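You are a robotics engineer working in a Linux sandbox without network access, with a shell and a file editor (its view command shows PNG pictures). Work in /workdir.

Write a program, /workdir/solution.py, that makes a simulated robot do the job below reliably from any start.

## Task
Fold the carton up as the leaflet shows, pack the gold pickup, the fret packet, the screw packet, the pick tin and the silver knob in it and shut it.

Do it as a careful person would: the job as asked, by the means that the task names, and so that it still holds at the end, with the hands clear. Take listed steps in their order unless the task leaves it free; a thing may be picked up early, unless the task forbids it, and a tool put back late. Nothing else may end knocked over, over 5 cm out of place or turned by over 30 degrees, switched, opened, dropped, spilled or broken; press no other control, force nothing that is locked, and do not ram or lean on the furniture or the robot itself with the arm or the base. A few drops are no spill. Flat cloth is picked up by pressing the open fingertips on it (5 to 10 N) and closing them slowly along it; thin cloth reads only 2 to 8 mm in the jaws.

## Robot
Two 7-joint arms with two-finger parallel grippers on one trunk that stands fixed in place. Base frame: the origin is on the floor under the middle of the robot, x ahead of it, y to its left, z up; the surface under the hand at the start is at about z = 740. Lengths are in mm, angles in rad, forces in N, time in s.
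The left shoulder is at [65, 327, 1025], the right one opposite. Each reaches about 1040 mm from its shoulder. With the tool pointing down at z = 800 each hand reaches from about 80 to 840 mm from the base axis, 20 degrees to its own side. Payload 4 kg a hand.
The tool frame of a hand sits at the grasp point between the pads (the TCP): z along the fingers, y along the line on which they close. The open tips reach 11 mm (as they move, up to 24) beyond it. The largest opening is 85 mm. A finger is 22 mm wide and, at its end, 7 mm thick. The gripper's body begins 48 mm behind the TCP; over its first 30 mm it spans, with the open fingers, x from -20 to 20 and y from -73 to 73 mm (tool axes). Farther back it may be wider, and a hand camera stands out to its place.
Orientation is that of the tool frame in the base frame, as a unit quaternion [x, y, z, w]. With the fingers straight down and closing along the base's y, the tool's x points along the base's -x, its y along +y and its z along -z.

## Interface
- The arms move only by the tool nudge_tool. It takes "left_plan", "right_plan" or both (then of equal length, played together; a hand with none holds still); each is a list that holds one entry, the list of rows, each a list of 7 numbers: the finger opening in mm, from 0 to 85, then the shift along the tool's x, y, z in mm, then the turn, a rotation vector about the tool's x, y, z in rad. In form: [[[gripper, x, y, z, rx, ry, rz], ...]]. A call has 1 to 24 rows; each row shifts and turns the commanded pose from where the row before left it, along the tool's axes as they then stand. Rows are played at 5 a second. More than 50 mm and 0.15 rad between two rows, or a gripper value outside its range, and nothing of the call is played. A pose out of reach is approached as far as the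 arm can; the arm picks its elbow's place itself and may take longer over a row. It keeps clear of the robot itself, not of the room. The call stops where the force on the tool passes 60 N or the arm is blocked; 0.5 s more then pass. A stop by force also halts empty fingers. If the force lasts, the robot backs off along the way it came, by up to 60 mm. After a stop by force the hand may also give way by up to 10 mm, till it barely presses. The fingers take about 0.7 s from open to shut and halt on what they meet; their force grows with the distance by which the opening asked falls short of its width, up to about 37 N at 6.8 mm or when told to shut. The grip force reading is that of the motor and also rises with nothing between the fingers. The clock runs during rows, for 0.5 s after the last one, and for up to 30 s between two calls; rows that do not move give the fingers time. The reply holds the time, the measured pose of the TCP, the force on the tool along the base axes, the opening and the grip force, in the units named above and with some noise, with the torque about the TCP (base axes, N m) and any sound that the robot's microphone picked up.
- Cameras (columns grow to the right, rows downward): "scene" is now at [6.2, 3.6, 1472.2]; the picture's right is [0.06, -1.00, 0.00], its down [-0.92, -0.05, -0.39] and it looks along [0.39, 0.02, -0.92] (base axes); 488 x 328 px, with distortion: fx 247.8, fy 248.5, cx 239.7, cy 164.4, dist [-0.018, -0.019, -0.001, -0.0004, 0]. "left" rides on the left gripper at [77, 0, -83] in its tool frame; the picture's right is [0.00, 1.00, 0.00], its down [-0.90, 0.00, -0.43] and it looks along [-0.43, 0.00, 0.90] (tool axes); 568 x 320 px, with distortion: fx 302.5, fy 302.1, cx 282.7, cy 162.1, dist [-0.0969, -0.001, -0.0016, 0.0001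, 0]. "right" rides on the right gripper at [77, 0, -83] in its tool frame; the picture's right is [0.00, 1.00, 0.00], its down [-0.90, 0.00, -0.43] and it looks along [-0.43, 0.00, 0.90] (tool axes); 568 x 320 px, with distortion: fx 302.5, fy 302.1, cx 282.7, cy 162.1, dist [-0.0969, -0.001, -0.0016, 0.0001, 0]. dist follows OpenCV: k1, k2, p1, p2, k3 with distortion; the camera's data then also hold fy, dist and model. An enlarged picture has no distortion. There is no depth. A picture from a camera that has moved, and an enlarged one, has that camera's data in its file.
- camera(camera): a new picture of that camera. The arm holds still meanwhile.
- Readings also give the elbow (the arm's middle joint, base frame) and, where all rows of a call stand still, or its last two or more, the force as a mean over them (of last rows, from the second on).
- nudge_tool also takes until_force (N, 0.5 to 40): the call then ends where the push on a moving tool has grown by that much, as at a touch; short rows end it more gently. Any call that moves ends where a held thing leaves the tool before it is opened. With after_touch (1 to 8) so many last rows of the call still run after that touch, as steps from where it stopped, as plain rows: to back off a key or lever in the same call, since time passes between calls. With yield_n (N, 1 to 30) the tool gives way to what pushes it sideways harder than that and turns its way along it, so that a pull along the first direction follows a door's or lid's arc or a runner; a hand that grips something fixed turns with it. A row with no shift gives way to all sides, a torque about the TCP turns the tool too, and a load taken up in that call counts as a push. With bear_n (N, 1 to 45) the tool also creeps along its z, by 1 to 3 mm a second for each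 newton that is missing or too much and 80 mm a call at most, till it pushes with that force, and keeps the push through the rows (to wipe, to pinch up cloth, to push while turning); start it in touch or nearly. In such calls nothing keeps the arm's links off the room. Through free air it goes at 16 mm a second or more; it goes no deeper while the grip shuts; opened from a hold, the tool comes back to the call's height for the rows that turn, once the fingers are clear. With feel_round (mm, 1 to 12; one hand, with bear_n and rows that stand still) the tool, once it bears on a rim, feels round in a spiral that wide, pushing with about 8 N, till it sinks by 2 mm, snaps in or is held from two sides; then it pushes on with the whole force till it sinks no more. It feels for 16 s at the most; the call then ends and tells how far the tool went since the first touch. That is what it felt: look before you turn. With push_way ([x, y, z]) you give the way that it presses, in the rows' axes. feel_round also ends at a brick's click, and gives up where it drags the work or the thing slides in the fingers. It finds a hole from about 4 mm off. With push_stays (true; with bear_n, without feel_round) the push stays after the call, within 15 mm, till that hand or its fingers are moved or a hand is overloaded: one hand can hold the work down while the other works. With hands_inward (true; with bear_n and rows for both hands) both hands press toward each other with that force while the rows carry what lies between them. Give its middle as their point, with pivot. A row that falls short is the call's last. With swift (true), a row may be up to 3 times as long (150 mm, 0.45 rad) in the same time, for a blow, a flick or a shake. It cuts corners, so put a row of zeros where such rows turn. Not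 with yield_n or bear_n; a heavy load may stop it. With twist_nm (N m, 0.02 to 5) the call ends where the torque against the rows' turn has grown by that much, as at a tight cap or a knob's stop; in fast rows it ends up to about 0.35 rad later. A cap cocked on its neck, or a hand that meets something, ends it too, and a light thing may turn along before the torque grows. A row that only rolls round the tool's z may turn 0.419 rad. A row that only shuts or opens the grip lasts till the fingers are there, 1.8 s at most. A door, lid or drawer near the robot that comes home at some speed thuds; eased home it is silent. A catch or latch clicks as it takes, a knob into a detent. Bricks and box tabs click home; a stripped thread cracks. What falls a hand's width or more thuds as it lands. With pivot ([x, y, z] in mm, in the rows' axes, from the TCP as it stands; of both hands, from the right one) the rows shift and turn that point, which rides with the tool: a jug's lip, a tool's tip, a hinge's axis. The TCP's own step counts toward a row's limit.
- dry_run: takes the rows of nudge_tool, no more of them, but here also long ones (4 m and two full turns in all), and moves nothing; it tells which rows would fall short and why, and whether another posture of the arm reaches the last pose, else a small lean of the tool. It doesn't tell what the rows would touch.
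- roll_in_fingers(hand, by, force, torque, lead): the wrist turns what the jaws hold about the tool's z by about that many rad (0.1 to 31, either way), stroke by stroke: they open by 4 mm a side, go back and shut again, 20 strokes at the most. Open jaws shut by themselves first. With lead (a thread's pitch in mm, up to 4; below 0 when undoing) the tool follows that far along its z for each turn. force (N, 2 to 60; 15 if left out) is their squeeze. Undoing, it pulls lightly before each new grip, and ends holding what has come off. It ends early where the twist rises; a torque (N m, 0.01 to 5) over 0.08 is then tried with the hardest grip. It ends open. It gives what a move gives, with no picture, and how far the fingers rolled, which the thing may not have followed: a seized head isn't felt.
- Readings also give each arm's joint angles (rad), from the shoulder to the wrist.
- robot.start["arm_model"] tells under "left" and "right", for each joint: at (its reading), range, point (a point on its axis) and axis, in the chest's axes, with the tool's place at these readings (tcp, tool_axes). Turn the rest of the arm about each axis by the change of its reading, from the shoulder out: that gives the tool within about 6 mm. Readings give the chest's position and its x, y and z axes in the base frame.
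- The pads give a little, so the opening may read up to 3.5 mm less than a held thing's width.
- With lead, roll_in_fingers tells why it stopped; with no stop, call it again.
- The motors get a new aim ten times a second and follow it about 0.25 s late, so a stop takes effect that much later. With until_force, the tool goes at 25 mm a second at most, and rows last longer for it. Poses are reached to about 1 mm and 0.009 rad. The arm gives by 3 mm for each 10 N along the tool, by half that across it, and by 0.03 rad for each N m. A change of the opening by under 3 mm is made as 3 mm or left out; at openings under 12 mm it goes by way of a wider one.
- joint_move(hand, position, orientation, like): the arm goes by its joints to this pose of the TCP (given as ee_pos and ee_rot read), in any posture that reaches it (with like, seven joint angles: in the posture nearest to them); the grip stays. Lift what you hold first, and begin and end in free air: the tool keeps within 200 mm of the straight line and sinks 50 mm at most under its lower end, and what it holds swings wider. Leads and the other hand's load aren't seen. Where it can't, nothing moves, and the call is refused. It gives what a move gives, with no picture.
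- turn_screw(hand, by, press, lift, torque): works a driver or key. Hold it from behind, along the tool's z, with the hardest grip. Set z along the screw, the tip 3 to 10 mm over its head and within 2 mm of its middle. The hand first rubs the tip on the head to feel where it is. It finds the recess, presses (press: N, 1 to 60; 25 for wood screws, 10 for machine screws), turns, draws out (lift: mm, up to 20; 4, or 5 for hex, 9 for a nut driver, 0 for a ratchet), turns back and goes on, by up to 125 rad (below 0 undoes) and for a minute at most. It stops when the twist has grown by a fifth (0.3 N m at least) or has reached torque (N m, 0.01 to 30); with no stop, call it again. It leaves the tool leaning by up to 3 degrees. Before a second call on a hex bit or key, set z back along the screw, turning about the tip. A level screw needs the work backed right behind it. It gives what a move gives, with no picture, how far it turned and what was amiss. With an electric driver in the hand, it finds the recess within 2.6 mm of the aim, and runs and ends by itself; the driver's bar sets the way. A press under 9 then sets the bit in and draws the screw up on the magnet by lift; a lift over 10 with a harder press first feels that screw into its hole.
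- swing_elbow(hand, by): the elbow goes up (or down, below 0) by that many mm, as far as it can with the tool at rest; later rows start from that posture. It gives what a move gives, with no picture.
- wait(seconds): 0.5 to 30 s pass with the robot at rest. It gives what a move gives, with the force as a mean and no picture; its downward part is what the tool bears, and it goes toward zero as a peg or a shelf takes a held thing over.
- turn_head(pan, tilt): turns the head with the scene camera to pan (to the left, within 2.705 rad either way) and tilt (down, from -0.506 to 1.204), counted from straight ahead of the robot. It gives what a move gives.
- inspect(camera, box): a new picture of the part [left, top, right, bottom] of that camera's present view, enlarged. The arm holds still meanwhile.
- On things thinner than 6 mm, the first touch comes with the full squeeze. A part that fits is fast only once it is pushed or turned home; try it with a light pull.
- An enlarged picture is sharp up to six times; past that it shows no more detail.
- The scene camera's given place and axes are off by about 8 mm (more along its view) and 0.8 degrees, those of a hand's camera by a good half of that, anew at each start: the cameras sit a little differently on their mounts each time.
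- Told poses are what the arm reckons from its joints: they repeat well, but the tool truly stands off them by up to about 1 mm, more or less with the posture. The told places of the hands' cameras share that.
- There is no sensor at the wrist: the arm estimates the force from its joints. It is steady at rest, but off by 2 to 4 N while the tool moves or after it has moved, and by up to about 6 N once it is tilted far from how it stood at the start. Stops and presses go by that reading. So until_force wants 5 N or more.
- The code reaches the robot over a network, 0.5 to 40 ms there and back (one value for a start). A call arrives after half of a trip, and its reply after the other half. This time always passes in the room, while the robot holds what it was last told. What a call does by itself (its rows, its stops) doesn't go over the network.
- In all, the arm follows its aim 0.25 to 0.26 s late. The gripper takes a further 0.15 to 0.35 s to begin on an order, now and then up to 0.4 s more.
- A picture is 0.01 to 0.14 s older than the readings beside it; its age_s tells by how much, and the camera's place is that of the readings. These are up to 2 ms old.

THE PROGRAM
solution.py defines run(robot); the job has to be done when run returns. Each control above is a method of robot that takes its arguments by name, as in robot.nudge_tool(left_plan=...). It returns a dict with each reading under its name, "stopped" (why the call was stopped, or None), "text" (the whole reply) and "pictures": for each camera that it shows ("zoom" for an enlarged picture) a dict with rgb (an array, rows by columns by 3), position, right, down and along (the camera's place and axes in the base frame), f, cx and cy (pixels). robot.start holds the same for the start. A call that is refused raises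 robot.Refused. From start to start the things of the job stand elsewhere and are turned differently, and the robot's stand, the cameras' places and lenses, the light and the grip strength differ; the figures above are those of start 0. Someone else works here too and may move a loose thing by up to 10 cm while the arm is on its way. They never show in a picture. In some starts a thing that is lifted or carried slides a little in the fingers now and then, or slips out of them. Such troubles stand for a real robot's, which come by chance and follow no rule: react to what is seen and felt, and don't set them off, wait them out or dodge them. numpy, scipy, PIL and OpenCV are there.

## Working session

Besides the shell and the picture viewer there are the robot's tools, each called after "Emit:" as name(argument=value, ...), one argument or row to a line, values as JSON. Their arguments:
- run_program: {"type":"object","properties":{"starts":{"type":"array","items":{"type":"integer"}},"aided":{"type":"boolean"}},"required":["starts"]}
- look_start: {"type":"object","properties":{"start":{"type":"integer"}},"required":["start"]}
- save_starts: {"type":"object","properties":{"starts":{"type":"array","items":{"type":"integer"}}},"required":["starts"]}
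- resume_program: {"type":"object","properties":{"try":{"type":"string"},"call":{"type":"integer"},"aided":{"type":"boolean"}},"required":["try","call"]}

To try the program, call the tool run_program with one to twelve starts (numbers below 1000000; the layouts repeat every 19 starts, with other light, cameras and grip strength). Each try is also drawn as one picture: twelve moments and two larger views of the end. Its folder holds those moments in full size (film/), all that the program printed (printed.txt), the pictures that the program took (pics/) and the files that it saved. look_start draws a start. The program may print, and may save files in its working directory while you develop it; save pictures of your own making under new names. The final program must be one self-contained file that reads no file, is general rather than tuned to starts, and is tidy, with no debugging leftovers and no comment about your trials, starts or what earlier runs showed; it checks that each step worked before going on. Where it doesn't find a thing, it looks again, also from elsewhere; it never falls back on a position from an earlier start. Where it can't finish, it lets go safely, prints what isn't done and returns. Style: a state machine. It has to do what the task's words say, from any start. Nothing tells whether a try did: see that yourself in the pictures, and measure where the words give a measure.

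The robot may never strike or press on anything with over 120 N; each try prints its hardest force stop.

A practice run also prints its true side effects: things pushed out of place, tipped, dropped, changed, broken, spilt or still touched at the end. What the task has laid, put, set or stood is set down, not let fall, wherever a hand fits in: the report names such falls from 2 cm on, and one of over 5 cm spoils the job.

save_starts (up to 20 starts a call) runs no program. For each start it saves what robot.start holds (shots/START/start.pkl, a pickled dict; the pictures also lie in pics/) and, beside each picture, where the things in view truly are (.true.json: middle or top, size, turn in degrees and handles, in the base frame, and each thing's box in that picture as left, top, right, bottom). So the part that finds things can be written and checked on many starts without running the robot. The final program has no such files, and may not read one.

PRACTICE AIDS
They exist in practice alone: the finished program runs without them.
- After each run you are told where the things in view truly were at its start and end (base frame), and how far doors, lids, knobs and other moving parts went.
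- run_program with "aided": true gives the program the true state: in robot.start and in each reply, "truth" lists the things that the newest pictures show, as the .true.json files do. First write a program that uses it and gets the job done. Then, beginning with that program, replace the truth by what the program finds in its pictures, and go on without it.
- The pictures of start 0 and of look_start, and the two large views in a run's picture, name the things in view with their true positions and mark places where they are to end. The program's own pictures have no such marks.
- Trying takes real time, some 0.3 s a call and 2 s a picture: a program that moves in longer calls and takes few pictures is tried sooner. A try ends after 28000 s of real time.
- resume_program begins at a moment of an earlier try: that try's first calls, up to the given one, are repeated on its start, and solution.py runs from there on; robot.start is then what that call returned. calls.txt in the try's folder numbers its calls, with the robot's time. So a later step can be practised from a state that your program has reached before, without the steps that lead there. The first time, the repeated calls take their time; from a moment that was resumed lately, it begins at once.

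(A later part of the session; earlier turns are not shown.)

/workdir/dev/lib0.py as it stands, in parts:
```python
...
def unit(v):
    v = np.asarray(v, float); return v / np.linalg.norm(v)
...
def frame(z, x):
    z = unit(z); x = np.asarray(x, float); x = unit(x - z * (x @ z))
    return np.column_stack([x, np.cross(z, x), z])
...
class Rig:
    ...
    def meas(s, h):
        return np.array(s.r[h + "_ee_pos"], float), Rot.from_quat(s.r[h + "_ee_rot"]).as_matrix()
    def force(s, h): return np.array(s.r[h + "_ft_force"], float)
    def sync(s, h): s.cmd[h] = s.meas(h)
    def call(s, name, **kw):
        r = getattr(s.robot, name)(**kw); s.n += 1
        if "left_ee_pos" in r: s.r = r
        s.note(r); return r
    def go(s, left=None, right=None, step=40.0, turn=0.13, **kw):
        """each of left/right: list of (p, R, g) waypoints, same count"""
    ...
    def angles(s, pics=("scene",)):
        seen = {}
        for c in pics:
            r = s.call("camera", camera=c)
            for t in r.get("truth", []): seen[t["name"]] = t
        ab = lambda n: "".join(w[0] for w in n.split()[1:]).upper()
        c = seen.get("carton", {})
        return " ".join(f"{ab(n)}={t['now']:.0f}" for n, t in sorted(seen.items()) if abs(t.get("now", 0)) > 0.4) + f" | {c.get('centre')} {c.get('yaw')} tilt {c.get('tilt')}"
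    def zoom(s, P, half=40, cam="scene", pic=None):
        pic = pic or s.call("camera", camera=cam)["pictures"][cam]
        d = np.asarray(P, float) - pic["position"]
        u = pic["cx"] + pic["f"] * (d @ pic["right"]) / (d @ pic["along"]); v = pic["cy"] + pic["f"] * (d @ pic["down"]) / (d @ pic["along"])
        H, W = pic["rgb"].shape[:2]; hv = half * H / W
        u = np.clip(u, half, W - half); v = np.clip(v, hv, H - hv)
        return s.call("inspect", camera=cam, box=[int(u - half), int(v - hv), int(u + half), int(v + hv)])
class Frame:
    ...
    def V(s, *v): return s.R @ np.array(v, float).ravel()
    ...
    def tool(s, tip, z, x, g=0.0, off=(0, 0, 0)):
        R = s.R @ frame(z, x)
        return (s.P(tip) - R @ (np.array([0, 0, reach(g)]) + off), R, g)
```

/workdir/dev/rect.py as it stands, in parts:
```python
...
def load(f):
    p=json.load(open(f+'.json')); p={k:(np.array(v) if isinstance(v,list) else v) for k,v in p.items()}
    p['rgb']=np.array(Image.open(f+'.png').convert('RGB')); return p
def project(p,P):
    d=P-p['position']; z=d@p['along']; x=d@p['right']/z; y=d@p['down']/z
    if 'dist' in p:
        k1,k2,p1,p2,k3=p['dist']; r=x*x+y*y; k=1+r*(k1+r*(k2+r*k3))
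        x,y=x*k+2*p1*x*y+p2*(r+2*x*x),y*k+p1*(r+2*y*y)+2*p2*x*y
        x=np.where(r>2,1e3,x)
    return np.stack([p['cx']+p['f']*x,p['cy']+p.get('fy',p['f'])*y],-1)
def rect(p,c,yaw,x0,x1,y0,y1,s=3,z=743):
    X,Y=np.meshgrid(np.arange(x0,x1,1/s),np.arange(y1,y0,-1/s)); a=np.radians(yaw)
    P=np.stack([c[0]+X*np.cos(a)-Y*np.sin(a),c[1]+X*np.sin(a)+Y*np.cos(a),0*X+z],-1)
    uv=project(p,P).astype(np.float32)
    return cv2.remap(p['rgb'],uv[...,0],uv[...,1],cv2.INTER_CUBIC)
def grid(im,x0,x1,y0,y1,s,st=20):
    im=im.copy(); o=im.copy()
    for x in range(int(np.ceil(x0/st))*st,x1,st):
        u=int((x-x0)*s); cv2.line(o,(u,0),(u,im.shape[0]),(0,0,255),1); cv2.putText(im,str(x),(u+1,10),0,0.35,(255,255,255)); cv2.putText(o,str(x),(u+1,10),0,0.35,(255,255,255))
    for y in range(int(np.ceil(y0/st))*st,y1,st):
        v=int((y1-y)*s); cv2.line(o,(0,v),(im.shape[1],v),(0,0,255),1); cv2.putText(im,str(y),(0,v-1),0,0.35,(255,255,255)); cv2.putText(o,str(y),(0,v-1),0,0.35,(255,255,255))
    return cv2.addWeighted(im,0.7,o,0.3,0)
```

Emit:
run_program(
  starts=[14],
  aided=true,
)

```text
start 14: the program ran to its end; ended at 33 s after 27 calls; force stops 0; side effects: spares right side is still touched; picture: runs/012_start14/film.png
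truly, at the start (base frame, mm): carton middle [511.0, 166.0, 741.0], turned -82.0 degrees; gold pickup middle [638.0, -194.0, 751.0], turned -97.0 degrees; carton inside top [512.0, 167.0, 743.0], turned -82.0 degrees; fret packet middle [576.0, -67.0, 749.0], turned 77.0 degrees; screw packet middle [324.0, -63.0, 750.0], turned -50.0 degrees; pick tin middle [418.0, -87.0, 748.0], turned 30.0 degrees; silver knob middle [441.0, -157.0, 750.0], turned 164.0 degrees; carton left side middle [492.0, 290.0, 741.0], turned to 0.0 degrees (shut 90.0, open 0.0); carton front wall middle [419.0, 153.0, 741.0], turned to -0.0 degrees (shut 90.0, open 0.0); carton back wall middle [602.0, 180.0, 741.0], turned to -0.0 degrees (shut 90.0, open 0.0); carton wall top middle [392.0, 149.0, 741.0], turned to -0.0 degrees (shut 90.0, open 0.0); carton left front ear middle [399.0, 276.0, 741.0], turned to -0.0 degrees (shut 90.0, open 0.0); carton left back ear middle [584.0, 303.0, 741.0], turned to 0.0 degrees (shut 90.0, open 0.0); carton inner wall middle [366.0, 145.0, 741.0], turned to 0.0 degrees (shut 90.0, open 0.0); carton right side middle [529.0, 43.0, 741.0], turned to 0.0 degrees (shut 90.0, open 0.0); carton lid middle [689.0, 193.0, 741.0], turned to -0.0 degrees (shut 90.0, open 0.0)
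truly, at the end (base frame, mm): carton middle [512.0, 166.0, 741.0], turned -82.0 degrees; gold pickup middle [638.0, -194.0, 751.0], turned -97.0 degrees; carton inside top [513.0, 166.0, 743.0], turned -82.0 degrees; fret packet middle [576.0, -67.0, 749.0], turned 77.0 degrees; screw packet middle [324.0, -63.0, 750.0], turned -50.0 degrees; pick tin middle [418.0, -87.0, 748.0], turned 30.0 degrees; silver knob middle [441.0, -157.0, 750.0], turned 164.0 degrees; carton right front ear middle [441.0, 29.0, 758.0], turned to 33.4 degrees (shut 90.0, open 0.0); carton right side middle [530.0, 42.0, 741.0], turned to 0.0 degrees (shut 90.0, open 0.0); carton right back ear middle [621.0, 56.0, 741.0], turned to 0.1 degrees (shut 90.0, open 0.0); carton wall top middle [393.0, 149.0, 742.0], turned to -0.0 degrees (shut 90.0, open 0.0); carton front wall middle [420.0, 153.0, 742.0], turned to 0.0 degrees (shut 90.0, open 0.0); carton back wall middle [603.0, 179.0, 741.0], turned to 0.1 degrees (shut 90.0, open 0.0); carton inner wall middle [367.0, 145.0, 742.0], turned to -0.0 degrees (shut 90.0, open 0.0); carton right lid wing middle [709.0, 79.0, 741.0], turned to 0.0 degrees (shut 90.0, open 0.0); carton lid middle [690.0, 192.0, 742.0], turned to -0.0 degrees (shut 90.0, open 0.0)
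truly, parts that move: carton left side turns from 90 (shut) to 0 (open) degrees: 0 at the start, 0 to 0 on the way, 0 at the end; carton front wall turns from 90 (shut) to 0 (open) degrees: -0 at the start, -0 to -0 on the way, 0 at the end; carton back wall turns from 90 (shut) to 0 (open) degrees: -0 at the start, -0 to 0.1 on the way, 0.1 at the end; carton wall top turns from 90 (shut) to 0 (open) degrees: -0 at the start, -0 to -0 on the way, -0 at the end; carton left front ear turns from 90 (shut) to 0 (open) degrees: -0 at the start, -0 to -0 on the way, -0 at the end; carton left back ear turns from 90 (shut) to 0 (open) degrees: 0 at the start, 0 to 0 on the way, 0 at the end; carton inner wall turns from 90 (shut) to 0 (open) degrees: 0 at the start, 0 to 0 on the way, -0 at the end; carton right side turns from 90 (shut) to 0 (open) degrees: 0 at the start, 0 to 0 on the way, 0 at the end
[[-1.  -0.   0. ]
 [ 0.   1.   0.1]
 [ 0.   0.1 -1. ]]
[-0.2 -0.9 -0.8] [ 0.1 -0.2 -0.7]
z0 0.6154031440785275
press [-5.6  3.8 14.6]
123 [ 2.1 -3.4  3.3] [ 0.1 -1.9  0.9]
  up [ 0.9 -2.7 -0.6] [ 0.1 -2.1 -0.8] RFE=10 | [511.0, 166.0, 741.0] -82.0 tilt 0
  up [ 1.  -3.4 -0.1] [-0.2 -1.8 -0.1] RFE=24 | [511.0, 166.0, 741.0] -82.0 tilt 0
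  up [ 1.4 -4.1  1.6] [-0.2 -1.7  0.4] RFE=44 | [511.0, 166.0, 741.0] -82.0 tilt 0
released RFE=17 | [511.0, 166.0, 741.0] -82.0 tilt 0
fold [-0.7 -1.5  0.3] RFE=54 | [512.0, 166.0, 741.0] -82.0 tilt 0
released RFE=25 | [512.0, 166.0, 741.0] -82.0 tilt 0
fold [ 0.6 -1.7 -1.3] RFE=70 | [512.0, 166.0, 741.0] -82.0 tilt 0
released RFE=33 | [512.0, 166.0, 741.0] -82.0 tilt 0
released RFE=33 | [512.0, 166.0, 741.0] -82.0 tilt 0 65.58275842666626
```

```bash
cd /workdir; cat > dev/e7.py <<'E'
import json
def run(robot):
    g = Rig(robot)
    pic = robot.start["pictures"]["scene"]
    d = unit([0.5, -0.12, -0.86]); P = pic["position"] + 560 * d
    z = unit(np.cross(d, [-1, 0, 0])); z = z if z[1] > 0 else -z
    print(P, z)
    g.go(left=[(np.array([450, 400, 1050.]), g.cmd["left"][1], 85)])
    out = []
    for x, gs in ((-d, (0, 40, 85)), (np.cross(z, d), (0,))):
        if x[0] > 0.5: x = -x
        R = frame(z, x)
        for gg in gs:
            g.go(right=[(P + 70 * z, R, gg)] * 6)
            r = g.zoom(P, 75)
            p, Rm = g.meas("right"); out.append((p.tolist(), Rm.tolist()))
    json.dump(out, open("poses.json", "w"))
    print(out)
E
cat dev/lib0.py dev/e7.py > solution.py
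```

```text
(no output)
```

Emit:
run_program(
  starts=[14],
)

```text
start 14: the program ran to its end; ended at 16 s after 13 calls; force stops 0; side effects: none; picture: runs/013_start14/film.png
truly, at the start (base frame, mm): carton middle [511.0, 166.0, 741.0], turned -82.0 degrees; gold pickup middle [638.0, -194.0, 751.0], turned -97.0 degrees; carton inside top [512.0, 167.0, 743.0], turned -82.0 degrees; fret packet middle [576.0, -67.0, 749.0], turned 77.0 degrees; screw packet middle [324.0, -63.0, 750.0], turned -50.0 degrees; pick tin middle [418.0, -87.0, 748.0], turned 30.0 degrees; silver knob middle [441.0, -157.0, 750.0], turned 164.0 degrees; carton left side middle [492.0, 290.0, 741.0], turned to 0.0 degrees (shut 90.0, open 0.0); carton front wall middle [419.0, 153.0, 741.0], turned to -0.0 degrees (shut 90.0, open 0.0); carton back wall middle [602.0, 180.0, 741.0], turned to -0.0 degrees (shut 90.0, open 0.0); carton wall top middle [392.0, 149.0, 741.0], turned to -0.0 degrees (shut 90.0, open 0.0); carton left front ear middle [399.0, 276.0, 741.0], turned to -0.0 degrees (shut 90.0, open 0.0); carton left back ear middle [584.0, 303.0, 741.0], turned to 0.0 degrees (shut 90.0, open 0.0); carton inner wall middle [366.0, 145.0, 741.0], turned to 0.0 degrees (shut 90.0, open 0.0); carton right side middle [529.0, 43.0, 741.0], turned to 0.0 degrees (shut 90.0, open 0.0); carton lid middle [689.0, 193.0, 741.0], turned to -0.0 degrees (shut 90.0, open 0.0)
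truly, at the end (base frame, mm): carton middle [511.0, 166.0, 741.0], turned -82.0 degrees; gold pickup middle [638.0, -194.0, 751.0], turned -97.0 degrees; carton inside top [512.0, 167.0, 743.0], turned -82.0 degrees; fret packet middle [576.0, -67.0, 749.0], turned 77.0 degrees; screw packet middle [324.0, -63.0, 750.0], turned -50.0 degrees; pick tin middle [418.0, -87.0, 748.0], turned 30.0 degrees; carton right front ear middle [435.0, 29.0, 741.0], turned to -0.0 degrees (shut 90.0, open 0.0); carton inner wall middle [366.0, 145.0, 741.0], turned to 0.0 degrees (shut 90.0, open 0.0); carton wall top middle [392.0, 149.0, 741.0], turned to -0.0 degrees (shut 90.0, open 0.0); carton front wall middle [419.0, 153.0, 741.0], turned to -0.0 degrees (shut 90.0, open 0.0); carton left side middle [492.0, 290.0, 741.0], turned to 0.0 degrees (shut 90.0, open 0.0); carton left front ear middle [399.0, 276.0, 741.0], turned to -0.0 degrees (shut 90.0, open 0.0); carton right side middle [529.0, 43.0, 741.0], turned to 0.0 degrees (shut 90.0, open 0.0); carton left back ear middle [584.0, 303.0, 741.0], turned to 0.0 degrees (shut 90.0, open 0.0); carton left lid wing middle [675.0, 306.0, 741.0], turned to 0.0 degrees (shut 90.0, open 0.0); care case middle [700.0, 525.0, 756.0], turned -90.0 degrees
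truly, parts that move: carton left side turns from 90 (shut) to 0 (open) degrees: 0 at the start, 0 to 0 on the way, 0 at the end; carton front wall turns from 90 (shut) to 0 (open) degrees: -0 at the start, -0 to -0 on the way, -0 at the end; carton back wall turns from 90 (shut) to 0 (open) degrees: -0 at the start, -0 to -0 on the way, -0 at the end; carton wall top turns from 90 (shut) to 0 (open) degrees: -0 at the start, -0 to -0 on the way, -0 at the end; carton left front ear turns from 90 (shut) to 0 (open) degrees: -0 at the start, -0 to -0 on the way, -0 at the end; carton left back ear turns from 90 (shut) to 0 (open) degrees: 0 at the start, 0 to 0 on the way, 0 at the end; carton inner wall turns from 90 (shut) to 0 (open) degrees: 0 at the start, 0 to 0 on the way, 0 at the end; carton right side turns from 90 (shut) to 0 (open) degrees: 0 at the start, 0 to 0 on the way, 0 at the end
[ 298.1  -69.5 1002.6] [ 0.   1.  -0.1]
[([297.9, 0.2, 992.8], [[-0.4991880786128, 0.8664777019273003, -0.005258729280496699], [0.11764905986206853, 0.0737892966449589, 0.990309970874884], [0.8584695456942153, 0.49373224703621166, -0.1387750242375794]]), ([297.8, 0.2, 992.7], [[-0.497595216430521, 0.8674019338259553, 0.0035896769290762465], [0.12094111529962304, 0.06528012478876916, 0.9905108540231375], [0.858936695697387, 0.4933076023157914, -0.13738763511283997]]), ([297.6, -0.2, 992.9], [[-0.497595216430521, 0.8674019338259553, 0.0035896769290762465], [0.12094111529962304, 0.06528012478876916, 0.9905108540231375], [0.858936695697387, 0.4933076023157914, -0.13738763511283997]]), ([298.1, -0.3, 993.1], [[-0.8668006941422992, -0.4986522237058597, -0.0015863251966653225], [-0.06930420736250922, 0.11731905040533297, 0.9906730879830365], [-0.49381523212258516, 0.858826059342165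, -0.13625093144094524]])]
```

```bash
cd /workdir; d=$(ls -d runs/* | tail -1); ls $d; python3 - <<'E'
import sys,glob; sys.path.insert(0,'dev')
from rect import *
d=sorted(glob.glob('runs/*'))[-1]
poses=json.load(open(glob.glob(d+'/**/poses.json',recursive=True)[0]))
fs=sorted(glob.glob(d+'/pics/*zoom.png'))
ims=[]
for k,(f,(p,R)) in enumerate(zip(fs,poses)):
    pic=load(f[:-4]); p=np.array(p);R=np.array(R); s=2.8
    Z,Y=np.meshgrid(np.arange(-220,40,1/s),np.arange(110,-110,-1/s))
    P=p+Z[...,None]*R[:,2]+Y[...,None]*R[:,1 if k<3 else 0]
    uv=project(pic,P).astype(np.float32)
    im=cv2.remap(pic['rgb'],uv[...,0],uv[...,1],cv2.INTER_CUBIC)
    im=(255*(im/255.)**0.6).astype(np.uint8)
    ims.append(grid(im,-220,40,-110,110,s))
Image.fromarray(np.vstack([np.hstack(ims[:2]),np.hstack(ims[2:])])).save('tmp/m.png')
E
```

```text
calls.txt
film
film.png
pics
poses.json
printed.txt
solution.py
```

View /workdir/tmp/m.png

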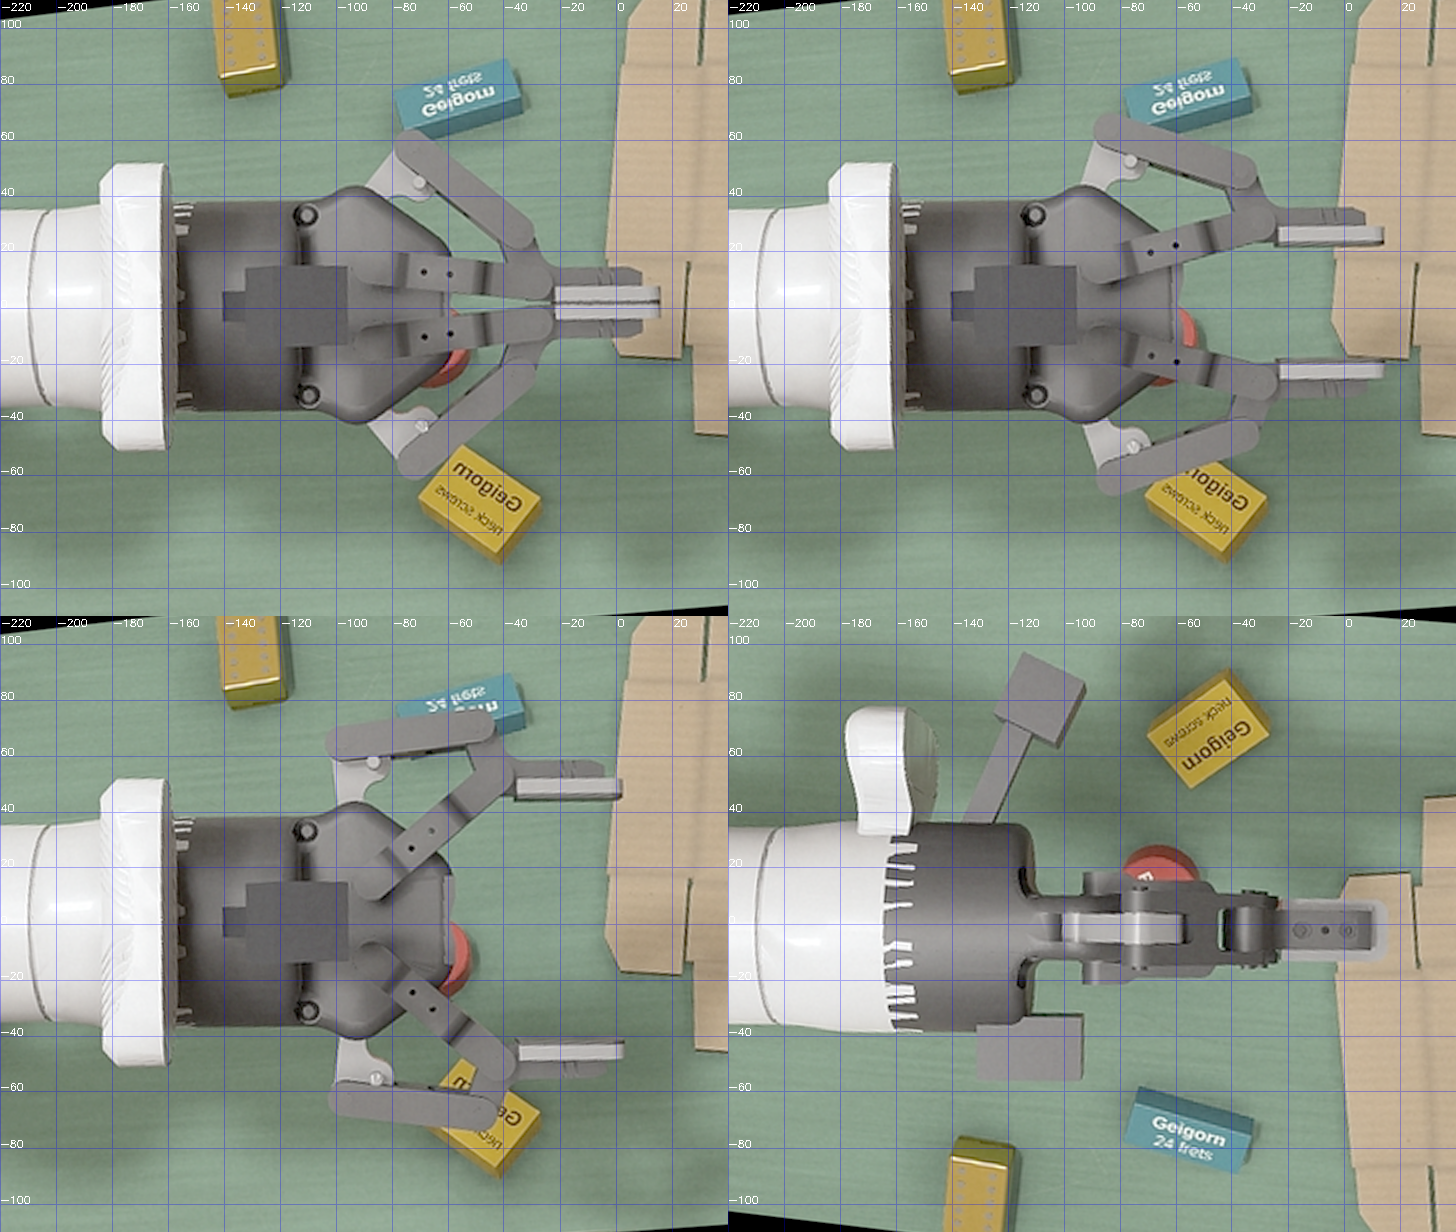

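```bash
cd /workdir; cat > dev/e8.py <<'E'
def run(robot):
    g = Rig(robot); t0=time.time()
    t = g.truth["carton"]; C = Frame(t["centre"], -81.7)
    zl = unit([0.9, 0, -1])
    L = lambda z, x=55: C.tool([x, -10, z], zl, [0, -1, 0])
    lean = lambda a: [-np.sin(np.radians(a)), 0, -np.cos(np.radians(a))]
    Rt = lambda X, Z, a=4.5, gg=50: C.tool([X, 10, Z], lean(a), [0, -1, 0], gg, off=np.array((0, -gg / 2, 0)))
    g.go(left=[L(60), L(15)], right=[Rt(156, 60), Rt(156, 10)])
    g.go(right=[Rt(156, -5)], step=5, until_force=5)
    z0 = 14 + g.meas("right")[0][2] - Rt(156, 14)[0][2]
    print("z0", z0)
    g.go(left=[L(-5)], step=5, until_force=6)
    p, R = g.cmd["left"]
    g.go(left=[(p - [0, 0, 14], R, 0)] * 3); print("press", g.force("left"))
    err = lambda: C.R.T @ (g.meas("right")[0] - g.cmd["right"][0])
    for X in (144, 142, 140):
        g.go(right=[Rt(154, 5), Rt(154, z0 - 1.5), Rt(154, z0 - 1.5), Rt(150, z0 - 1.5), Rt(147, z0 - 1.5)] + [Rt(X, z0 - 1.5)] * 4); print(X, C.R.T @ g.force("right"), err(), g.r["right_gripper_width"])
        r0 = X - 101.5
        def arc(a): return Rt(101.5 + r0 * np.cos(np.radians(a)), z0 + 48 * np.sin(np.radians(a)))
        for a0, a1 in ((0, 4), (4, 8), (8, 12), (12, 18), (18, 26), (26, 36), (36, 48)):
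            g.go(right=[arc(a) for a in np.linspace(a0, a1, 4)[1:]] + [arc(a1)] * 2)
            print("  ", a1, C.R.T @ g.force("right"), err(), g.r["right_gripper_width"])
        print(g.angles())
        if g.truth["carton right side"]["now"] > 25: break
        g.go(right=[Rt(154, 40)])
    else: return
    g.go(right=[Rt(145, 40)] + [Rt(156, 40)] * 2)
    print("released", g.angles())
E
cat dev/lib0.py dev/e8.py > solution.py
```

```text
(no output)
```

Emit:
run_program(
  starts=[14],
  aided=true,
)

```text
start 14: the program ran to its end; ended at 48 s after 34 calls; force stops 0; side effects: spares is still touched; picture: runs/014_start14/film.png
truly, at the start (base frame, mm): carton middle [511.0, 166.0, 741.0], turned -82.0 degrees; gold pickup middle [638.0, -194.0, 751.0], turned -97.0 degrees; carton inside top [512.0, 167.0, 743.0], turned -82.0 degrees; fret packet middle [576.0, -67.0, 749.0], turned 77.0 degrees; screw packet middle [324.0, -63.0, 750.0], turned -50.0 degrees; pick tin middle [418.0, -87.0, 748.0], turned 30.0 degrees; silver knob middle [441.0, -157.0, 750.0], turned 164.0 degrees; carton left side middle [492.0, 290.0, 741.0], turned to 0.0 degrees (shut 90.0, open 0.0); carton front wall middle [419.0, 153.0, 741.0], turned to -0.0 degrees (shut 90.0, open 0.0); carton back wall middle [602.0, 180.0, 741.0], turned to -0.0 degrees (shut 90.0, open 0.0); carton wall top middle [392.0, 149.0, 741.0], turned to -0.0 degrees (shut 90.0, open 0.0); carton left front ear middle [399.0, 276.0, 741.0], turned to -0.0 degrees (shut 90.0, open 0.0); carton left back ear middle [584.0, 303.0, 741.0], turned to 0.0 degrees (shut 90.0, open 0.0); carton inner wall middle [366.0, 145.0, 741.0], turned to 0.0 degrees (shut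 90.0, open 0.0); carton right side middle [529.0, 43.0, 741.0], turned to 0.0 degrees (shut 90.0, open 0.0); carton lid middle [689.0, 193.0, 741.0], turned to -0.0 degrees (shut 90.0, open 0.0)
truly, at the end (base frame, mm): carton middle [511.0, 166.0, 741.0], turned -82.0 degrees; gold pickup middle [638.0, -194.0, 751.0], turned -97.0 degrees; carton inside top [513.0, 166.0, 743.0], turned -82.0 degrees; fret packet middle [576.0, -67.0, 749.0], turned 77.0 degrees; screw packet middle [324.0, -63.0, 750.0], turned -50.0 degrees; pick tin middle [418.0, -87.0, 748.0], turned 30.0 degrees; silver knob middle [441.0, -157.0, 750.0], turned 164.0 degrees; carton right side middle [530.0, 42.0, 742.0], turned to 1.2 degrees (shut 90.0, open 0.0); carton front wall middle [419.0, 152.0, 742.0], turned to 0.0 degrees (shut 90.0, open 0.0); carton right back ear middle [621.0, 56.0, 742.0], turned to 0.1 degrees (shut 90.0, open 0.0); carton back wall middle [603.0, 180.0, 741.0], turned to 0.1 degrees (shut 90.0, open 0.0); carton wall top middle [393.0, 148.0, 742.0], turned to -0.0 degrees (shut 90.0, open 0.0); carton right front ear middle [436.0, 28.0, 742.0], turned to 0.0 degrees (shut 90.0, open 0.0); carton inner wall middle [367.0, 145.0, 742.0], turned to -0.0 degrees (shut 90.0, open 0.0); carton left side middle [493.0, 290.0, 742.0], turned to 0.0 degrees (shut 90.0, open 0.0); carton left front ear middle [399.0, 276.0, 742.0], turned to -0.0 degrees (shut 90.0, open 0.0)
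truly, parts that move: carton left side turns from 90 (shut) to 0 (open) degrees: 0 at the start, 0 to 0 on the way, 0 at the end; carton front wall turns from 90 (shut) to 0 (open) degrees: -0 at the start, -0 to -0 on the way, 0 at the end; carton back wall turns from 90 (shut) to 0 (open) degrees: -0 at the start, -0 to 0.1 on the way, 0.1 at the end; carton wall top turns from 90 (shut) to 0 (open) degrees: -0 at the start, -0 to -0 on the way, -0 at the end; carton left front ear turns from 90 (shut) to 0 (open) degrees: -0 at the start, -0 to -0 on the way, -0 at the end; carton left back ear turns from 90 (shut) to 0 (open) degrees: 0 at the start, 0 to 0 on the way, 0 at the end; carton inner wall turns from 90 (shut) to 0 (open) degrees: 0 at the start, 0 to 0 on the way, -0 at the end; carton right side turns from 90 (shut) to 0 (open) degrees: 0 at the start, 0 to 15.1 on the way, 1.2 at the end
z0 0.6945820643528577
press [-5.9  4.2 28.4]
144 [5.7 0.6 1.2] [2.9 0.4 1.3] 50.7
   4 [ 5.3  1.5 -1.6] [ 2.8  0.2 -1.3] 50.7
   8 [ 4.2  1.9 -2.2] [ 2.9  0.2 -2.3] 50.7
   12 [0.3 0.3 0.4] [-0.3 -0.   0.5] 50.4
   18 [-0.4  0.6 -1.6] [-0.2 -0.6  0.3] 50.4
   26 [ 0.3 -0.3  0.7] [-0.5 -0.4  0.2] 50.4
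   36 [ 0.4  0.6 -1.5] [-0.8 -0.4  0.8] 50.4
   48 [ 1.4  0.3 -1.2] [-0.5 -0.3  0.9] 50.4
RS=0 | [511.0, 166.0, 741.0] -82.0 tilt 0
142 [ 7.3 -0.4  3.3] [ 4.7 -0.1  1.1] 51.2
   4 [ 7.6 -0.2 -1.5] [ 4.5 -0.4 -1.8] 51.2
   8 [ 6.2  0.7 -2.6] [ 4.5 -0.1 -1.8] 50.7
   12 [ 6.1  1.1 -2.4] [ 4.6 -0.2 -2.5] 50.7
   18 [-0.5  0.5 -0.6] [ 0.3 -0.1  0.6] 50.4
   26 [ 0.3  0.4 -1.8] [-0.5 -0.3  0.7] 50.4
   36 [ 2.1 -0.5 -1.2] [-0.2 -0.6  1. ] 50.4
   48 [ 0.4  0.4 -1.9] [ 0.1 -0.3  0.2] 50.4
 | [511.0, 166.0, 741.0] -82.0 tilt 0
140 [ 8.9 -0.7  3. ] [ 6.4 -0.1  1. ] 51.5
   4 [ 8.9  0.  -1.1] [ 6.5  0.  -1.6] 51.2
   8 [ 9.2  1.4 -1.7] [ 6.3 -0.  -2.3] 51.2
   12 [ 8.9  1.  -1.9] [ 6.5  0.  -2.1] 51.2
   18 [ 7.5  1.2 -2.2] [ 6.7  0.3 -2.9] 51.2
   26 [ 0.8  0.6 -2. ] [-0.3 -0.3  0.8] 50.4
   36 [ 0.6  0.9 -1.1] [-0.1 -0.8  0.6] 50.4
   48 [ 0.6  0.  -0.5] [-0.3 -0.5  1. ] 50.4
RS=1 | [511.0, 166.0, 741.0] -82.0 tilt 0
```

```bash
cd /workdir; cat > dev/e8.py <<'E'
def run(robot):
    g = Rig(robot); t0=time.time()
    t = g.truth["carton"]; C = Frame(t["centre"], -81.7)
    zl = unit([0.9, 0, -1])
    L = lambda z, x=45: C.tool([x, -10, z], zl, [0, -1, 0])
    lean = lambda a: [-np.sin(np.radians(a)), 0, -np.cos(np.radians(a))]
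    Rt = lambda X, Z, a=4.5, gg=50: C.tool([X, 10, Z], lean(a), [0, -1, 0], gg, off=np.array((0, -gg / 2, 0)))
    g.go(left=[L(60), L(15)], right=[Rt(156, 60), Rt(156, 10)])
    g.go(right=[Rt(156, -5)], step=5, until_force=5)
    z0 = 14 + g.meas("right")[0][2] - Rt(156, 14)[0][2]
    g.go(left=[L(-5)], step=5, until_force=6)
    p, R = g.cmd["left"]
    g.go(left=[(p - [0, 0, 14], R, 0)] * 3); print("press", g.force("left"))
    err = lambda: C.R.T @ (g.meas("right")[0] - g.cmd["right"][0])
    for X, n in ((141, 6), (141, 3), (138, 4)):
        r0 = X - 101.5
        def arc(a): return Rt(101.5 + r0 * np.cos(np.radians(a)), z0 + (r0 + 3) * np.sin(np.radians(a)))
        g.go(right=[Rt(154, 5), Rt(154, z0 - 1.5), Rt(154, z0 - 1.5), Rt(150, z0 - 1.5), Rt(147, z0 - 1.5)] + [Rt(X, z0 - 1.5)] * 3 + [arc(a) for a in np.linspace(0, 50, n + 1)[1:]])
        print(X, n, C.R.T @ g.force("right"), err(), g.angles())
        g.go(right=[Rt(140, 38)] + [Rt(156, 38)] * 2)
        print("released", g.angles())
        if g.truth["carton right side"]["now"] > 10: break
    else: return
    def at(a, r, al):
        a_ = np.radians(a)
        return Rt(101.5 + r * np.cos(a_) + 1.5 * np.sin(a_), 1.5 + r * np.sin(a_) - 1.5 * np.cos(a_), al)
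    g.go(right=[Rt(156, 3, 20), Rt(140, 3, 20), Rt(138, 3, 20)], step=10)
    for a in (30, 45, 60, 75):
        g.go(right=[at(a - 8, 38, 20)] + [at(a, 38, 20 if a < 60 else 10)] * 3, step=6)
        print("fold", a, C.R.T @ g.force("right"), err(), g.angles())
    g.go(right=[at(15, 40, 20)] * 3, step=6)
    print("released", g.angles())
E
cat dev/lib0.py dev/e8.py > solution.py
```

```text
(no output)
```

Emit:
run_program(
  starts=[14],
  aided=true,
)

```text
start 14: the program ran to its end; ended at 26 s after 23 calls; force stops 0; side effects: spares is still touched; picture: runs/015_start14/film.png
truly, at the start (base frame, mm): carton middle [511.0, 166.0, 741.0], turned -82.0 degrees; gold pickup middle [638.0, -194.0, 751.0], turned -97.0 degrees; carton inside top [512.0, 167.0, 743.0], turned -82.0 degrees; fret packet middle [576.0, -67.0, 749.0], turned 77.0 degrees; screw packet middle [324.0, -63.0, 750.0], turned -50.0 degrees; pick tin middle [418.0, -87.0, 748.0], turned 30.0 degrees; silver knob middle [441.0, -157.0, 750.0], turned 164.0 degrees; carton left side middle [492.0, 290.0, 741.0], turned to 0.0 degrees (shut 90.0, open 0.0); carton front wall middle [419.0, 153.0, 741.0], turned to -0.0 degrees (shut 90.0, open 0.0); carton back wall middle [602.0, 180.0, 741.0], turned to -0.0 degrees (shut 90.0, open 0.0); carton wall top middle [392.0, 149.0, 741.0], turned to -0.0 degrees (shut 90.0, open 0.0); carton left front ear middle [399.0, 276.0, 741.0], turned to -0.0 degrees (shut 90.0, open 0.0); carton left back ear middle [584.0, 303.0, 741.0], turned to 0.0 degrees (shut 90.0, open 0.0); carton inner wall middle [366.0, 145.0, 741.0], turned to 0.0 degrees (shut 90.0, open 0.0); carton right side middle [529.0, 43.0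, 741.0], turned to 0.0 degrees (shut 90.0, open 0.0); carton lid middle [689.0, 193.0, 741.0], turned to -0.0 degrees (shut 90.0, open 0.0)
truly, at the end (base frame, mm): carton middle [511.0, 166.0, 741.0], turned -82.0 degrees; gold pickup middle [638.0, -194.0, 751.0], turned -97.0 degrees; carton inside top [513.0, 166.0, 743.0], turned -82.0 degrees; fret packet middle [576.0, -67.0, 749.0], turned 77.0 degrees; screw packet middle [324.0, -63.0, 750.0], turned -50.0 degrees; pick tin middle [418.0, -87.0, 748.0], turned 30.0 degrees; silver knob middle [441.0, -157.0, 750.0], turned 164.0 degrees; carton right side middle [529.0, 46.0, 755.0], turned to 35.7 degrees (shut 90.0, open 0.0); carton right back ear middle [620.0, 60.0, 755.0], turned to 0.0 degrees (shut 90.0, open 0.0); carton front wall middle [419.0, 152.0, 741.0], turned to 0.0 degrees (shut 90.0, open 0.0); carton right front ear middle [435.0, 33.0, 755.0], turned to 0.0 degrees (shut 90.0, open 0.0); carton back wall middle [603.0, 179.0, 741.0], turned to 0.1 degrees (shut 90.0, open 0.0); carton wall top middle [393.0, 148.0, 742.0], turned to -0.0 degrees (shut 90.0, open 0.0); carton inner wall middle [367.0, 145.0, 742.0], turned to -0.0 degrees (shut 90.0, open 0.0); carton left side middle [493.0, 290.0, 741.0], turned to 0.0 degrees (shut 90.0, open 0.0); carton left front ear middle [399.0, 276.0, 742.0], turned to -0.0 degrees (shut 90.0, open 0.0)
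truly, parts that move: carton left side turns from 90 (shut) to 0 (open) degrees: 0 at the start, 0 to 0 on the way, 0 at the end; carton front wall turns from 90 (shut) to 0 (open) degrees: -0 at the start, -0 to -0 on the way, 0 at the end; carton back wall turns from 90 (shut) to 0 (open) degrees: -0 at the start, -0 to 0.1 on the way, 0.1 at the end; carton wall top turns from 90 (shut) to 0 (open) degrees: -0 at the start, -0 to -0 on the way, -0 at the end; carton left front ear turns from 90 (shut) to 0 (open) degrees: -0 at the start, -0 to -0 on the way, -0 at the end; carton left back ear turns from 90 (shut) to 0 (open) degrees: 0 at the start, 0 to 0 on the way, 0 at the end; carton inner wall turns from 90 (shut) to 0 (open) degrees: 0 at the start, 0 to 0 on the way, -0 at the end; carton right side turns from 90 (shut) to 0 (open) degrees: 0 at the start, 0 to 74.3 on the way, 35.7 at the end
press [-6.   4.4 28.5]
141 6 [ 0.8  1.  -0.2] [-0.5 -0.2  0.5] RS=4 | [511.0, 166.0, 741.0] -82.0 tilt 0
released RS=4 | [511.0, 166.0, 741.0] -82.0 tilt 0
141 3 [5.7 1.2 0.4] [ 4.6  0.3 -0.1] RS=50 | [511.0, 166.0, 741.0] -82.0 tilt 0
released RS=20 | [511.0, 166.0, 741.0] -82.0 tilt 0
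fold 30 [ 2.8 -0.1 -2.6] [-0.1 -0.7  0.3] RS=37 | [511.0, 166.0, 741.0] -82.0 tilt 0
fold 45 [ 2.7  1.6 -3. ] [ 0.6  0.1 -0.1] RS=48 | [511.0, 166.0, 741.0] -82.0 tilt 0
fold 60 [ 4.3  0.2 -0.9] [ 0.7 -0.4  1. ] RS=62 | [511.0, 166.0, 741.0] -82.0 tilt 0
fold 75 [ 3.5  1.  -2.2] [ 0.4 -0.5  0.6] RS=74 | [511.0, 166.0, 741.0] -82.0 tilt 0
released RS=36 | [511.0, 166.0, 741.0] -82.0 tilt 0
```

```bash
cd /workdir; tail -3 runs/015_start14/calls.txt; cat > dev/e9.py <<'E'
def run(robot):
    g = Rig(robot); t0=time.time()
    C = Frame((511, 166), -81.7)
    zl = unit([0.9, 0, -1])
    L = lambda z, x=0: C.tool([x, 0, z], zl, [0, -1, 0])
    p, R = g.cmd["left"]; q, Q = g.cmd["right"]
    g.go(left=[(p + [0, 0, 30], R, 0)] * 3, right=[(q + C.V(30, 0, 10), Q, 0)] * 3); g.sync("left")
    g.go(left=[L(15), L(-5), L(-5)]); print(g.force("left"))
    lean = lambda a: [-np.sin(np.radians(a)), 0, -np.cos(np.radians(a))]
    def at(a, r=36, al=None):
        a_ = np.radians(a)
        al = np.interp(a, [30, 90, 120], [40, 20, 20]) if al is None else al
        c = np.array([101.5 + r * np.cos(a_), 0, 1.4 + r * np.sin(a_)]) + (1.4 + 7) * np.array([np.sin(a_), 0, -np.cos(a_)])
        return C.tool(c, lean(al), [0, -1, 0], 0, off=np.array([0, 0, -6.]))
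    err = lambda: C.R.T @ (g.meas("right")[0] - g.cmd["right"][0])
    g.go(right=[at(25, 55), at(25)])
    last = 25
    for a, hold in ((90, 0), (90, 10), (120, 0), (150, 0), (170, 0), (170, 10), (178, 0)):
        g.go(right=[at(b) for b in np.arange(last, a, 10)] + [at(a)] * 3)
        if hold: g.call("wait", seconds=hold)
        print("fold", a, hold, C.R.T @ g.force("right"), err(), g.angles())
        last = 0.62 * (a - 17) - 15
        g.go(right=[at(b) for b in np.arange(a, last, -10)] + [at(last)] * 3)
        print("  released", g.angles())
    g.call("wait", seconds=20)
    print("  released", g.angles())
    g.zoom(C.P(100, 0, 20), 60)
E
cat dev/lib0.py dev/e9.py > solution.py
```

```text
21 23.4 s camera
22 25.8 s nudge_tool
23 25.8 s camera
```

Emit:
resume_program(
  try="runs/015_start14",
  call=22,
  aided=true,
)

```text
start 14: the program ran to its end; ended at 112 s after 37 calls; force stops 0; side effects: spares is still touched; picture: runs/016_start14/film.png
truly, at the start (base frame, mm): carton middle [511.0, 166.0, 741.0], turned -82.0 degrees; gold pickup middle [638.0, -194.0, 751.0], turned -97.0 degrees; carton inside top [512.0, 167.0, 743.0], turned -82.0 degrees; fret packet middle [576.0, -67.0, 749.0], turned 77.0 degrees; screw packet middle [324.0, -63.0, 750.0], turned -50.0 degrees; pick tin middle [418.0, -87.0, 748.0], turned 30.0 degrees; silver knob middle [441.0, -157.0, 750.0], turned 164.0 degrees; carton left side middle [492.0, 290.0, 741.0], turned to 0.0 degrees (shut 90.0, open 0.0); carton front wall middle [419.0, 153.0, 741.0], turned to -0.0 degrees (shut 90.0, open 0.0); carton back wall middle [602.0, 180.0, 741.0], turned to -0.0 degrees (shut 90.0, open 0.0); carton wall top middle [392.0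, 149.0, 741.0], turned to -0.0 degrees (shut 90.0, open 0.0); carton left front ear middle [399.0, 276.0, 741.0], turned to -0.0 degrees (shut 90.0, open 0.0); carton left back ear middle [584.0, 303.0, 741.0], turned to 0.0 degrees (shut 90.0, open 0.0); carton inner wall middle [366.0, 145.0, 741.0], turned to 0.0 degrees (shut 90.0, open 0.0); carton right side middle [529.0, 43.0, 741.0], turned to 0.0 degrees (shut 90.0, open 0.0); carton lid middle [689.0, 193.0, 741.0], turned to -0.0 degrees (shut 90.0, open 0.0)
truly, at the end (base frame, mm): carton middle [512.0, 167.0, 741.0], turned -81.0 degrees; gold pickup middle [638.0, -194.0, 751.0], turned -97.0 degrees; carton inside top [514.0, 167.0, 743.0], turned -81.0 degrees; fret packet middle [576.0, -67.0, 749.0], turned 77.0 degrees; screw packet middle [324.0, -63.0, 750.0], turned -50.0 degrees; pick tin middle [418.0, -87.0, 748.0], turned 30.0 degrees; silver knob middle [441.0, -157.0, 750.0], turned 164.0 degrees; carton right side middle [527.0, 68.0, 765.0], turned to 95.3 degrees (shut 90.0, open 0.0); carton right front ear middle [444.0, 36.0, 767.0], turned to -42.2 degrees (shut 90.0, open 0.0); carton right back ear middle [614.0, 64.0, 766.0], turned to -42.2 degrees (shut 90.0, open 0.0); carton back wall middle [604.0, 181.0, 741.0], turned to 0.1 degrees (shut 90.0, open 0.0); carton front wall middle [420.0, 153.0, 742.0], turned to 0.0 degrees (shut 90.0, open 0.0); carton left side middle [493.0, 290.0, 742.0], turned to 0.1 degrees (shut 90.0, open 0.0); carton wall top middle [394.0, 148.0, 742.0], turned to -0.0 degrees (shut 90.0, open 0.0); carton left back ear middle [584.0, 304.0, 742.0], turned to 0.1 degrees (shut 90.0, open 0.0); carton left front ear middle [399.0, 276.0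, 742.0], turned to -0.0 degrees (shut 90.0, open 0.0)
truly, parts that move: carton left side turns from 90 (shut) to 0 (open) degrees: 0 at the start, 0 to 0.1 on the way, 0.1 at the end; carton front wall turns from 90 (shut) to 0 (open) degrees: -0 at the start, -0 to -0 on the way, 0 at the end; carton back wall turns from 90 (shut) to 0 (open) degrees: -0 at the start, -0 to 0.1 on the way, 0.1 at the end; carton wall top turns from 90 (shut) to 0 (open) degrees: -0 at the start, -0 to -0 on the way, -0 at the end; carton left front ear turns from 90 (shut) to 0 (open) degrees: -0 at the start, -0 to -0 on the way, -0 at the end; carton left back ear turns from 90 (shut) to 0 (open) degrees: 0 at the start, 0 to 0.1 on the way, 0.1 at the end; carton inner wall turns from 90 (shut) to 0 (open) degrees: 0 at the start, 0 to 0 on the way, -0 at the end; carton right side turns from 90 (shut) to 0 (open) degrees: 0 at the start, 0 to 160.5 on the way, 95.3 at the end
[-2.8 -0.1 19.7]
fold 90 0 [ 3.   0.5 -3.3] [ 1.6  0.5 -0.2] RS=92 | [511.0, 165.0, 741.0] -82.0 tilt 0
  released RS=46 | [511.0, 165.0, 741.0] -82.0 tilt 0
fold 90 10 [ 2.3 -0.3 -3.4] [ 1.9  0.9 -0.5] RS=92 | [511.0, 165.0, 741.0] -82.0 tilt 0
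  released RS=53 | [511.0, 165.0, 741.0] -82.0 tilt 0
fold 120 0 [ 4.8  1.1 -2. ] [2.2 1.3 0.3] RS=117 | [511.0, 165.0, 741.0] -82.0 tilt 0
  released RS=60 | [511.0, 165.0, 741.0] -82.0 tilt 0
fold 150 0 [10.8 -1.6  4. ] [5.3 1.6 2.3] RBE=-13 RFE=-13 RS=141 | [511.0, 165.0, 741.0] -82.0 tilt 0
  released RBE=-1 RFE=-1 RS=74 | [511.0, 165.0, 741.0] -82.0 tilt 0
fold 170 0 [16.5 -2.9 13.4] [8.  1.8 8.5] RBE=-36 RFE=-37 RS=150 | [512.0, 166.0, 741.0] -81.0 tilt 0
  released RBE=-23 RFE=-23 RS=84 | [512.0, 166.0, 741.0] -81.0 tilt 0
fold 170 10 [10.5 -1.7  6.4] [3.9 1.5 4.6] RBE=-72 RFE=-72 RS=159 | [512.0, 167.0, 741.0] -81.0 tilt 0
  released RBE=-41 RFE=-41 RS=95 | [512.0, 167.0, 741.0] -81.0 tilt 0
fold 178 0 [12.7 -2.4 14.3] [4.9 1.  8.6] RBE=-77 RFE=-77 RS=160 | [512.0, 167.0, 741.0] -81.0 tilt 0
  released RBE=-42 RFE=-42 RS=95 | [512.0, 167.0, 741.0] -81.0 tilt 0
  released RBE=-42 RFE=-42 RS=95 | [512.0, 167.0, 741.0] -81.0 tilt 0
```

```bash
cd /workdir; python3 - <<'E'
import sys,glob,pickle; sys.path.insert(0,'dev')
from rect import *
ims=[]
for i in range(19):
    p=load(f'shots/{i}/pics/000_scene')
    s=0.3
    im=rect(p,(0,0),-90,-650,550,100,1150,s,740)
    im=grid(im,-650,550,100,1150,s,200)
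    cv2.putText(im,str(i),(330,300),0,0.6,(0,255,255),2)
    ims.append(im)
    st=pickle.load(open(f'shots/{i}/start.pkl','rb'))
    print(i,st['left_ee_pos'],st['right_ee_pos'],np.round(st['left_joint angles'],1),np.round(st['right_joint angles'],1),st['head pan, tilt'], round(p['f']), p['rgb'].shape[:2])
ims.append(0*im)
Image.fromarray(np.vstack([np.hstack(ims[k:k+5]) for k in range(0,20,5)])).save('tmp/m.png')
E
```

```text
0 [430.2, 331.1, 1079.0] [453.8, -73.7, 1051.6] [ 2.1 -0.7  1.3  1.6  0.7  1.7  2.4] [ 0.4  0.4 -0.3  1.3  0.1  1.4  2.5] [0.059, 1.169] 248 (328, 488)
1 [496.4, 222.5, 983.1] [540.8, -276.1, 991.6] [-0.3  0.5 -0.8  1.6  0.4  1.2  2.6] [-0.5  0.7 -1.1  1.4  0.6  1.4  2.5] [0.091, 0.941] 246 (328, 488)
2 [482.6, 250.4, 1068.0] [531.7, -112.3, 980.1] [-0.4  0.4 -0.9  1.4  0.3  1.4  2.7] [ 0.2  0.6 -0.5  1.3  0.3  1.3  2.5] [0.276, 1.086] 268 (328, 488)
3 [446.4, 111.1, 1075.0] [527.8, -382.8, 1044.9] [ 0.2  0.3 -0.4  1.4  0.1  1.4  2.5] [ 0.5  0.5  1.   1.4 -0.4  1.5 -2.6] [-0.367, 0.904] 237 (328, 488)
4 [418.7, 189.5, 1073.8] [485.1, -245.1, 1015.5] [-0.1  0.2 -0.6  1.6  0.1  1.4  2.6] [-0.5  0.6 -1.3  1.5  0.6  1.4  2.4] [0.005, 0.997] 267 (328, 488)
5 [547.0, 306.3, 979.5] [435.9, -144.1, 1062.7] [-0.4  0.6 -0.8  1.4  0.4  1.3  2.7] [-0.   0.3 -0.6  1.5  0.2  1.4  2.5] [0.405, 1.084] 251 (328, 488)
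6 [499.4, 214.2, 990.9] [415.1, -198.3, 1075.9] [-0.2  0.5 -0.7  1.5  0.3  1.2  2.6] [-0.5  0.4 -1.2  1.6  0.4  1.5  2.4] [-0.009, 1.044] 248 (328, 488)
7 [482.4, 249.9, 1079.6] [516.3, -168.6, 1005.2] [-0.4  0.4 -1.   1.4  0.4  1.5  2.6] [-0.1  0.5 -0.7  1.4  0.4  1.3  2.5] [-0.049, 0.967] 259 (328, 488)
8 [507.0, 195.3, 1013.9] [518.2, -163.6, 1025.5] [-0.2  0.6 -0.9  1.4  0.4  1.4  2.5] [-0.1  0.6 -0.8  1.3  0.4  1.4  2.5] [0.251, 1.114] 251 (328, 488)
9 [528.5, 125.8, 977.4] [472.7, -268.1, 1033.3] [ 0.1  0.6 -0.6  1.3  0.3  1.3  2.5] [-0.7  0.6 -1.4  1.5  0.6  1.5  2.4] [-0.239, 1.058] 265 (328, 488)
10 [488.8, 238.5, 1014.7] [498.1, -218.6, 1056.6] [-0.3  0.5 -0.8  1.5  0.3  1.3  2.6] [-0.4  0.5 -1.1  1.4  0.5  1.5  2.5] [0.033, 0.953] 247 (328, 488)
11 [491.9, 230.1, 1013.8] [482.2, -251.1, 1074.4] [-0.3  0.5 -0.8  1.5  0.4  1.3  2.6] [-0.5  0.5 -1.2  1.4  0.5  1.6  2.5] [0.075, 1.075] 239 (328, 488)
12 [456.4, 55.3, 1004.8] [508.2, -409.4, 1000.1] [ 0.3  0.5 -0.4  1.4  0.2  1.3  2.4] [ 0.4  0.5  1.   1.5 -0.4  1.3 -2.6] [-0.239, 1.03] 273 (328, 488)
13 [511.7, 181.9, 986.1] [516.3, -170.2, 977.9] [-0.1  0.5 -0.7  1.5  0.4  1.3  2.5] [-0.1  0.6 -0.8  1.4  0.4  1.3  2.4] [0.155, 0.929] 231 (328, 488)
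14 [502.9, 206.4, 978.9] [493.1, -228.5, 1034.1] [-0.2  0.5 -0.7  1.5  0.3  1.2  2.6] [-0.4  0.6 -1.1  1.5  0.5  1.4  2.4] [-0.031, 1.007] 239 (328, 488)
15 [492.9, 229.5, 1043.3] [521.5, -151.2, 1011.3] [-0.2  0.4 -0.7  1.4  0.3  1.4  2.7] [-0.   0.6 -0.7  1.3  0.4  1.4  2.5] [0.01, 1.002] 270 (328, 488)
16 [531.9, 111.0, 997.8] [497.2, -382.4, 995.8] [ 0.1  0.6 -0.5  1.3  0.3  1.3  2.5] [ 0.5  0.4  0.9  1.6 -0.4  1.3 -2.7] [-0.278, 1.101] 267 (328, 488)
17 [510.0, 187.6, 1014.5] [443.3, -122.7, 1044.7] [-0.2  0.6 -0.9  1.4  0.4  1.4  2.5] [ 0.   0.4 -0.7  1.5  0.2  1.4  2.4] [-0.007, 0.972] 248 (328, 488)
18 [497.5, 218.7, 1038.6] [520.0, -155.0, 999.7] [-0.2  0.5 -0.8  1.4  0.3  1.4  2.6] [-0.   0.6 -0.7  1.4  0.3  1.3  2.5] [0.326, 1.075] 264 (328, 488)
```

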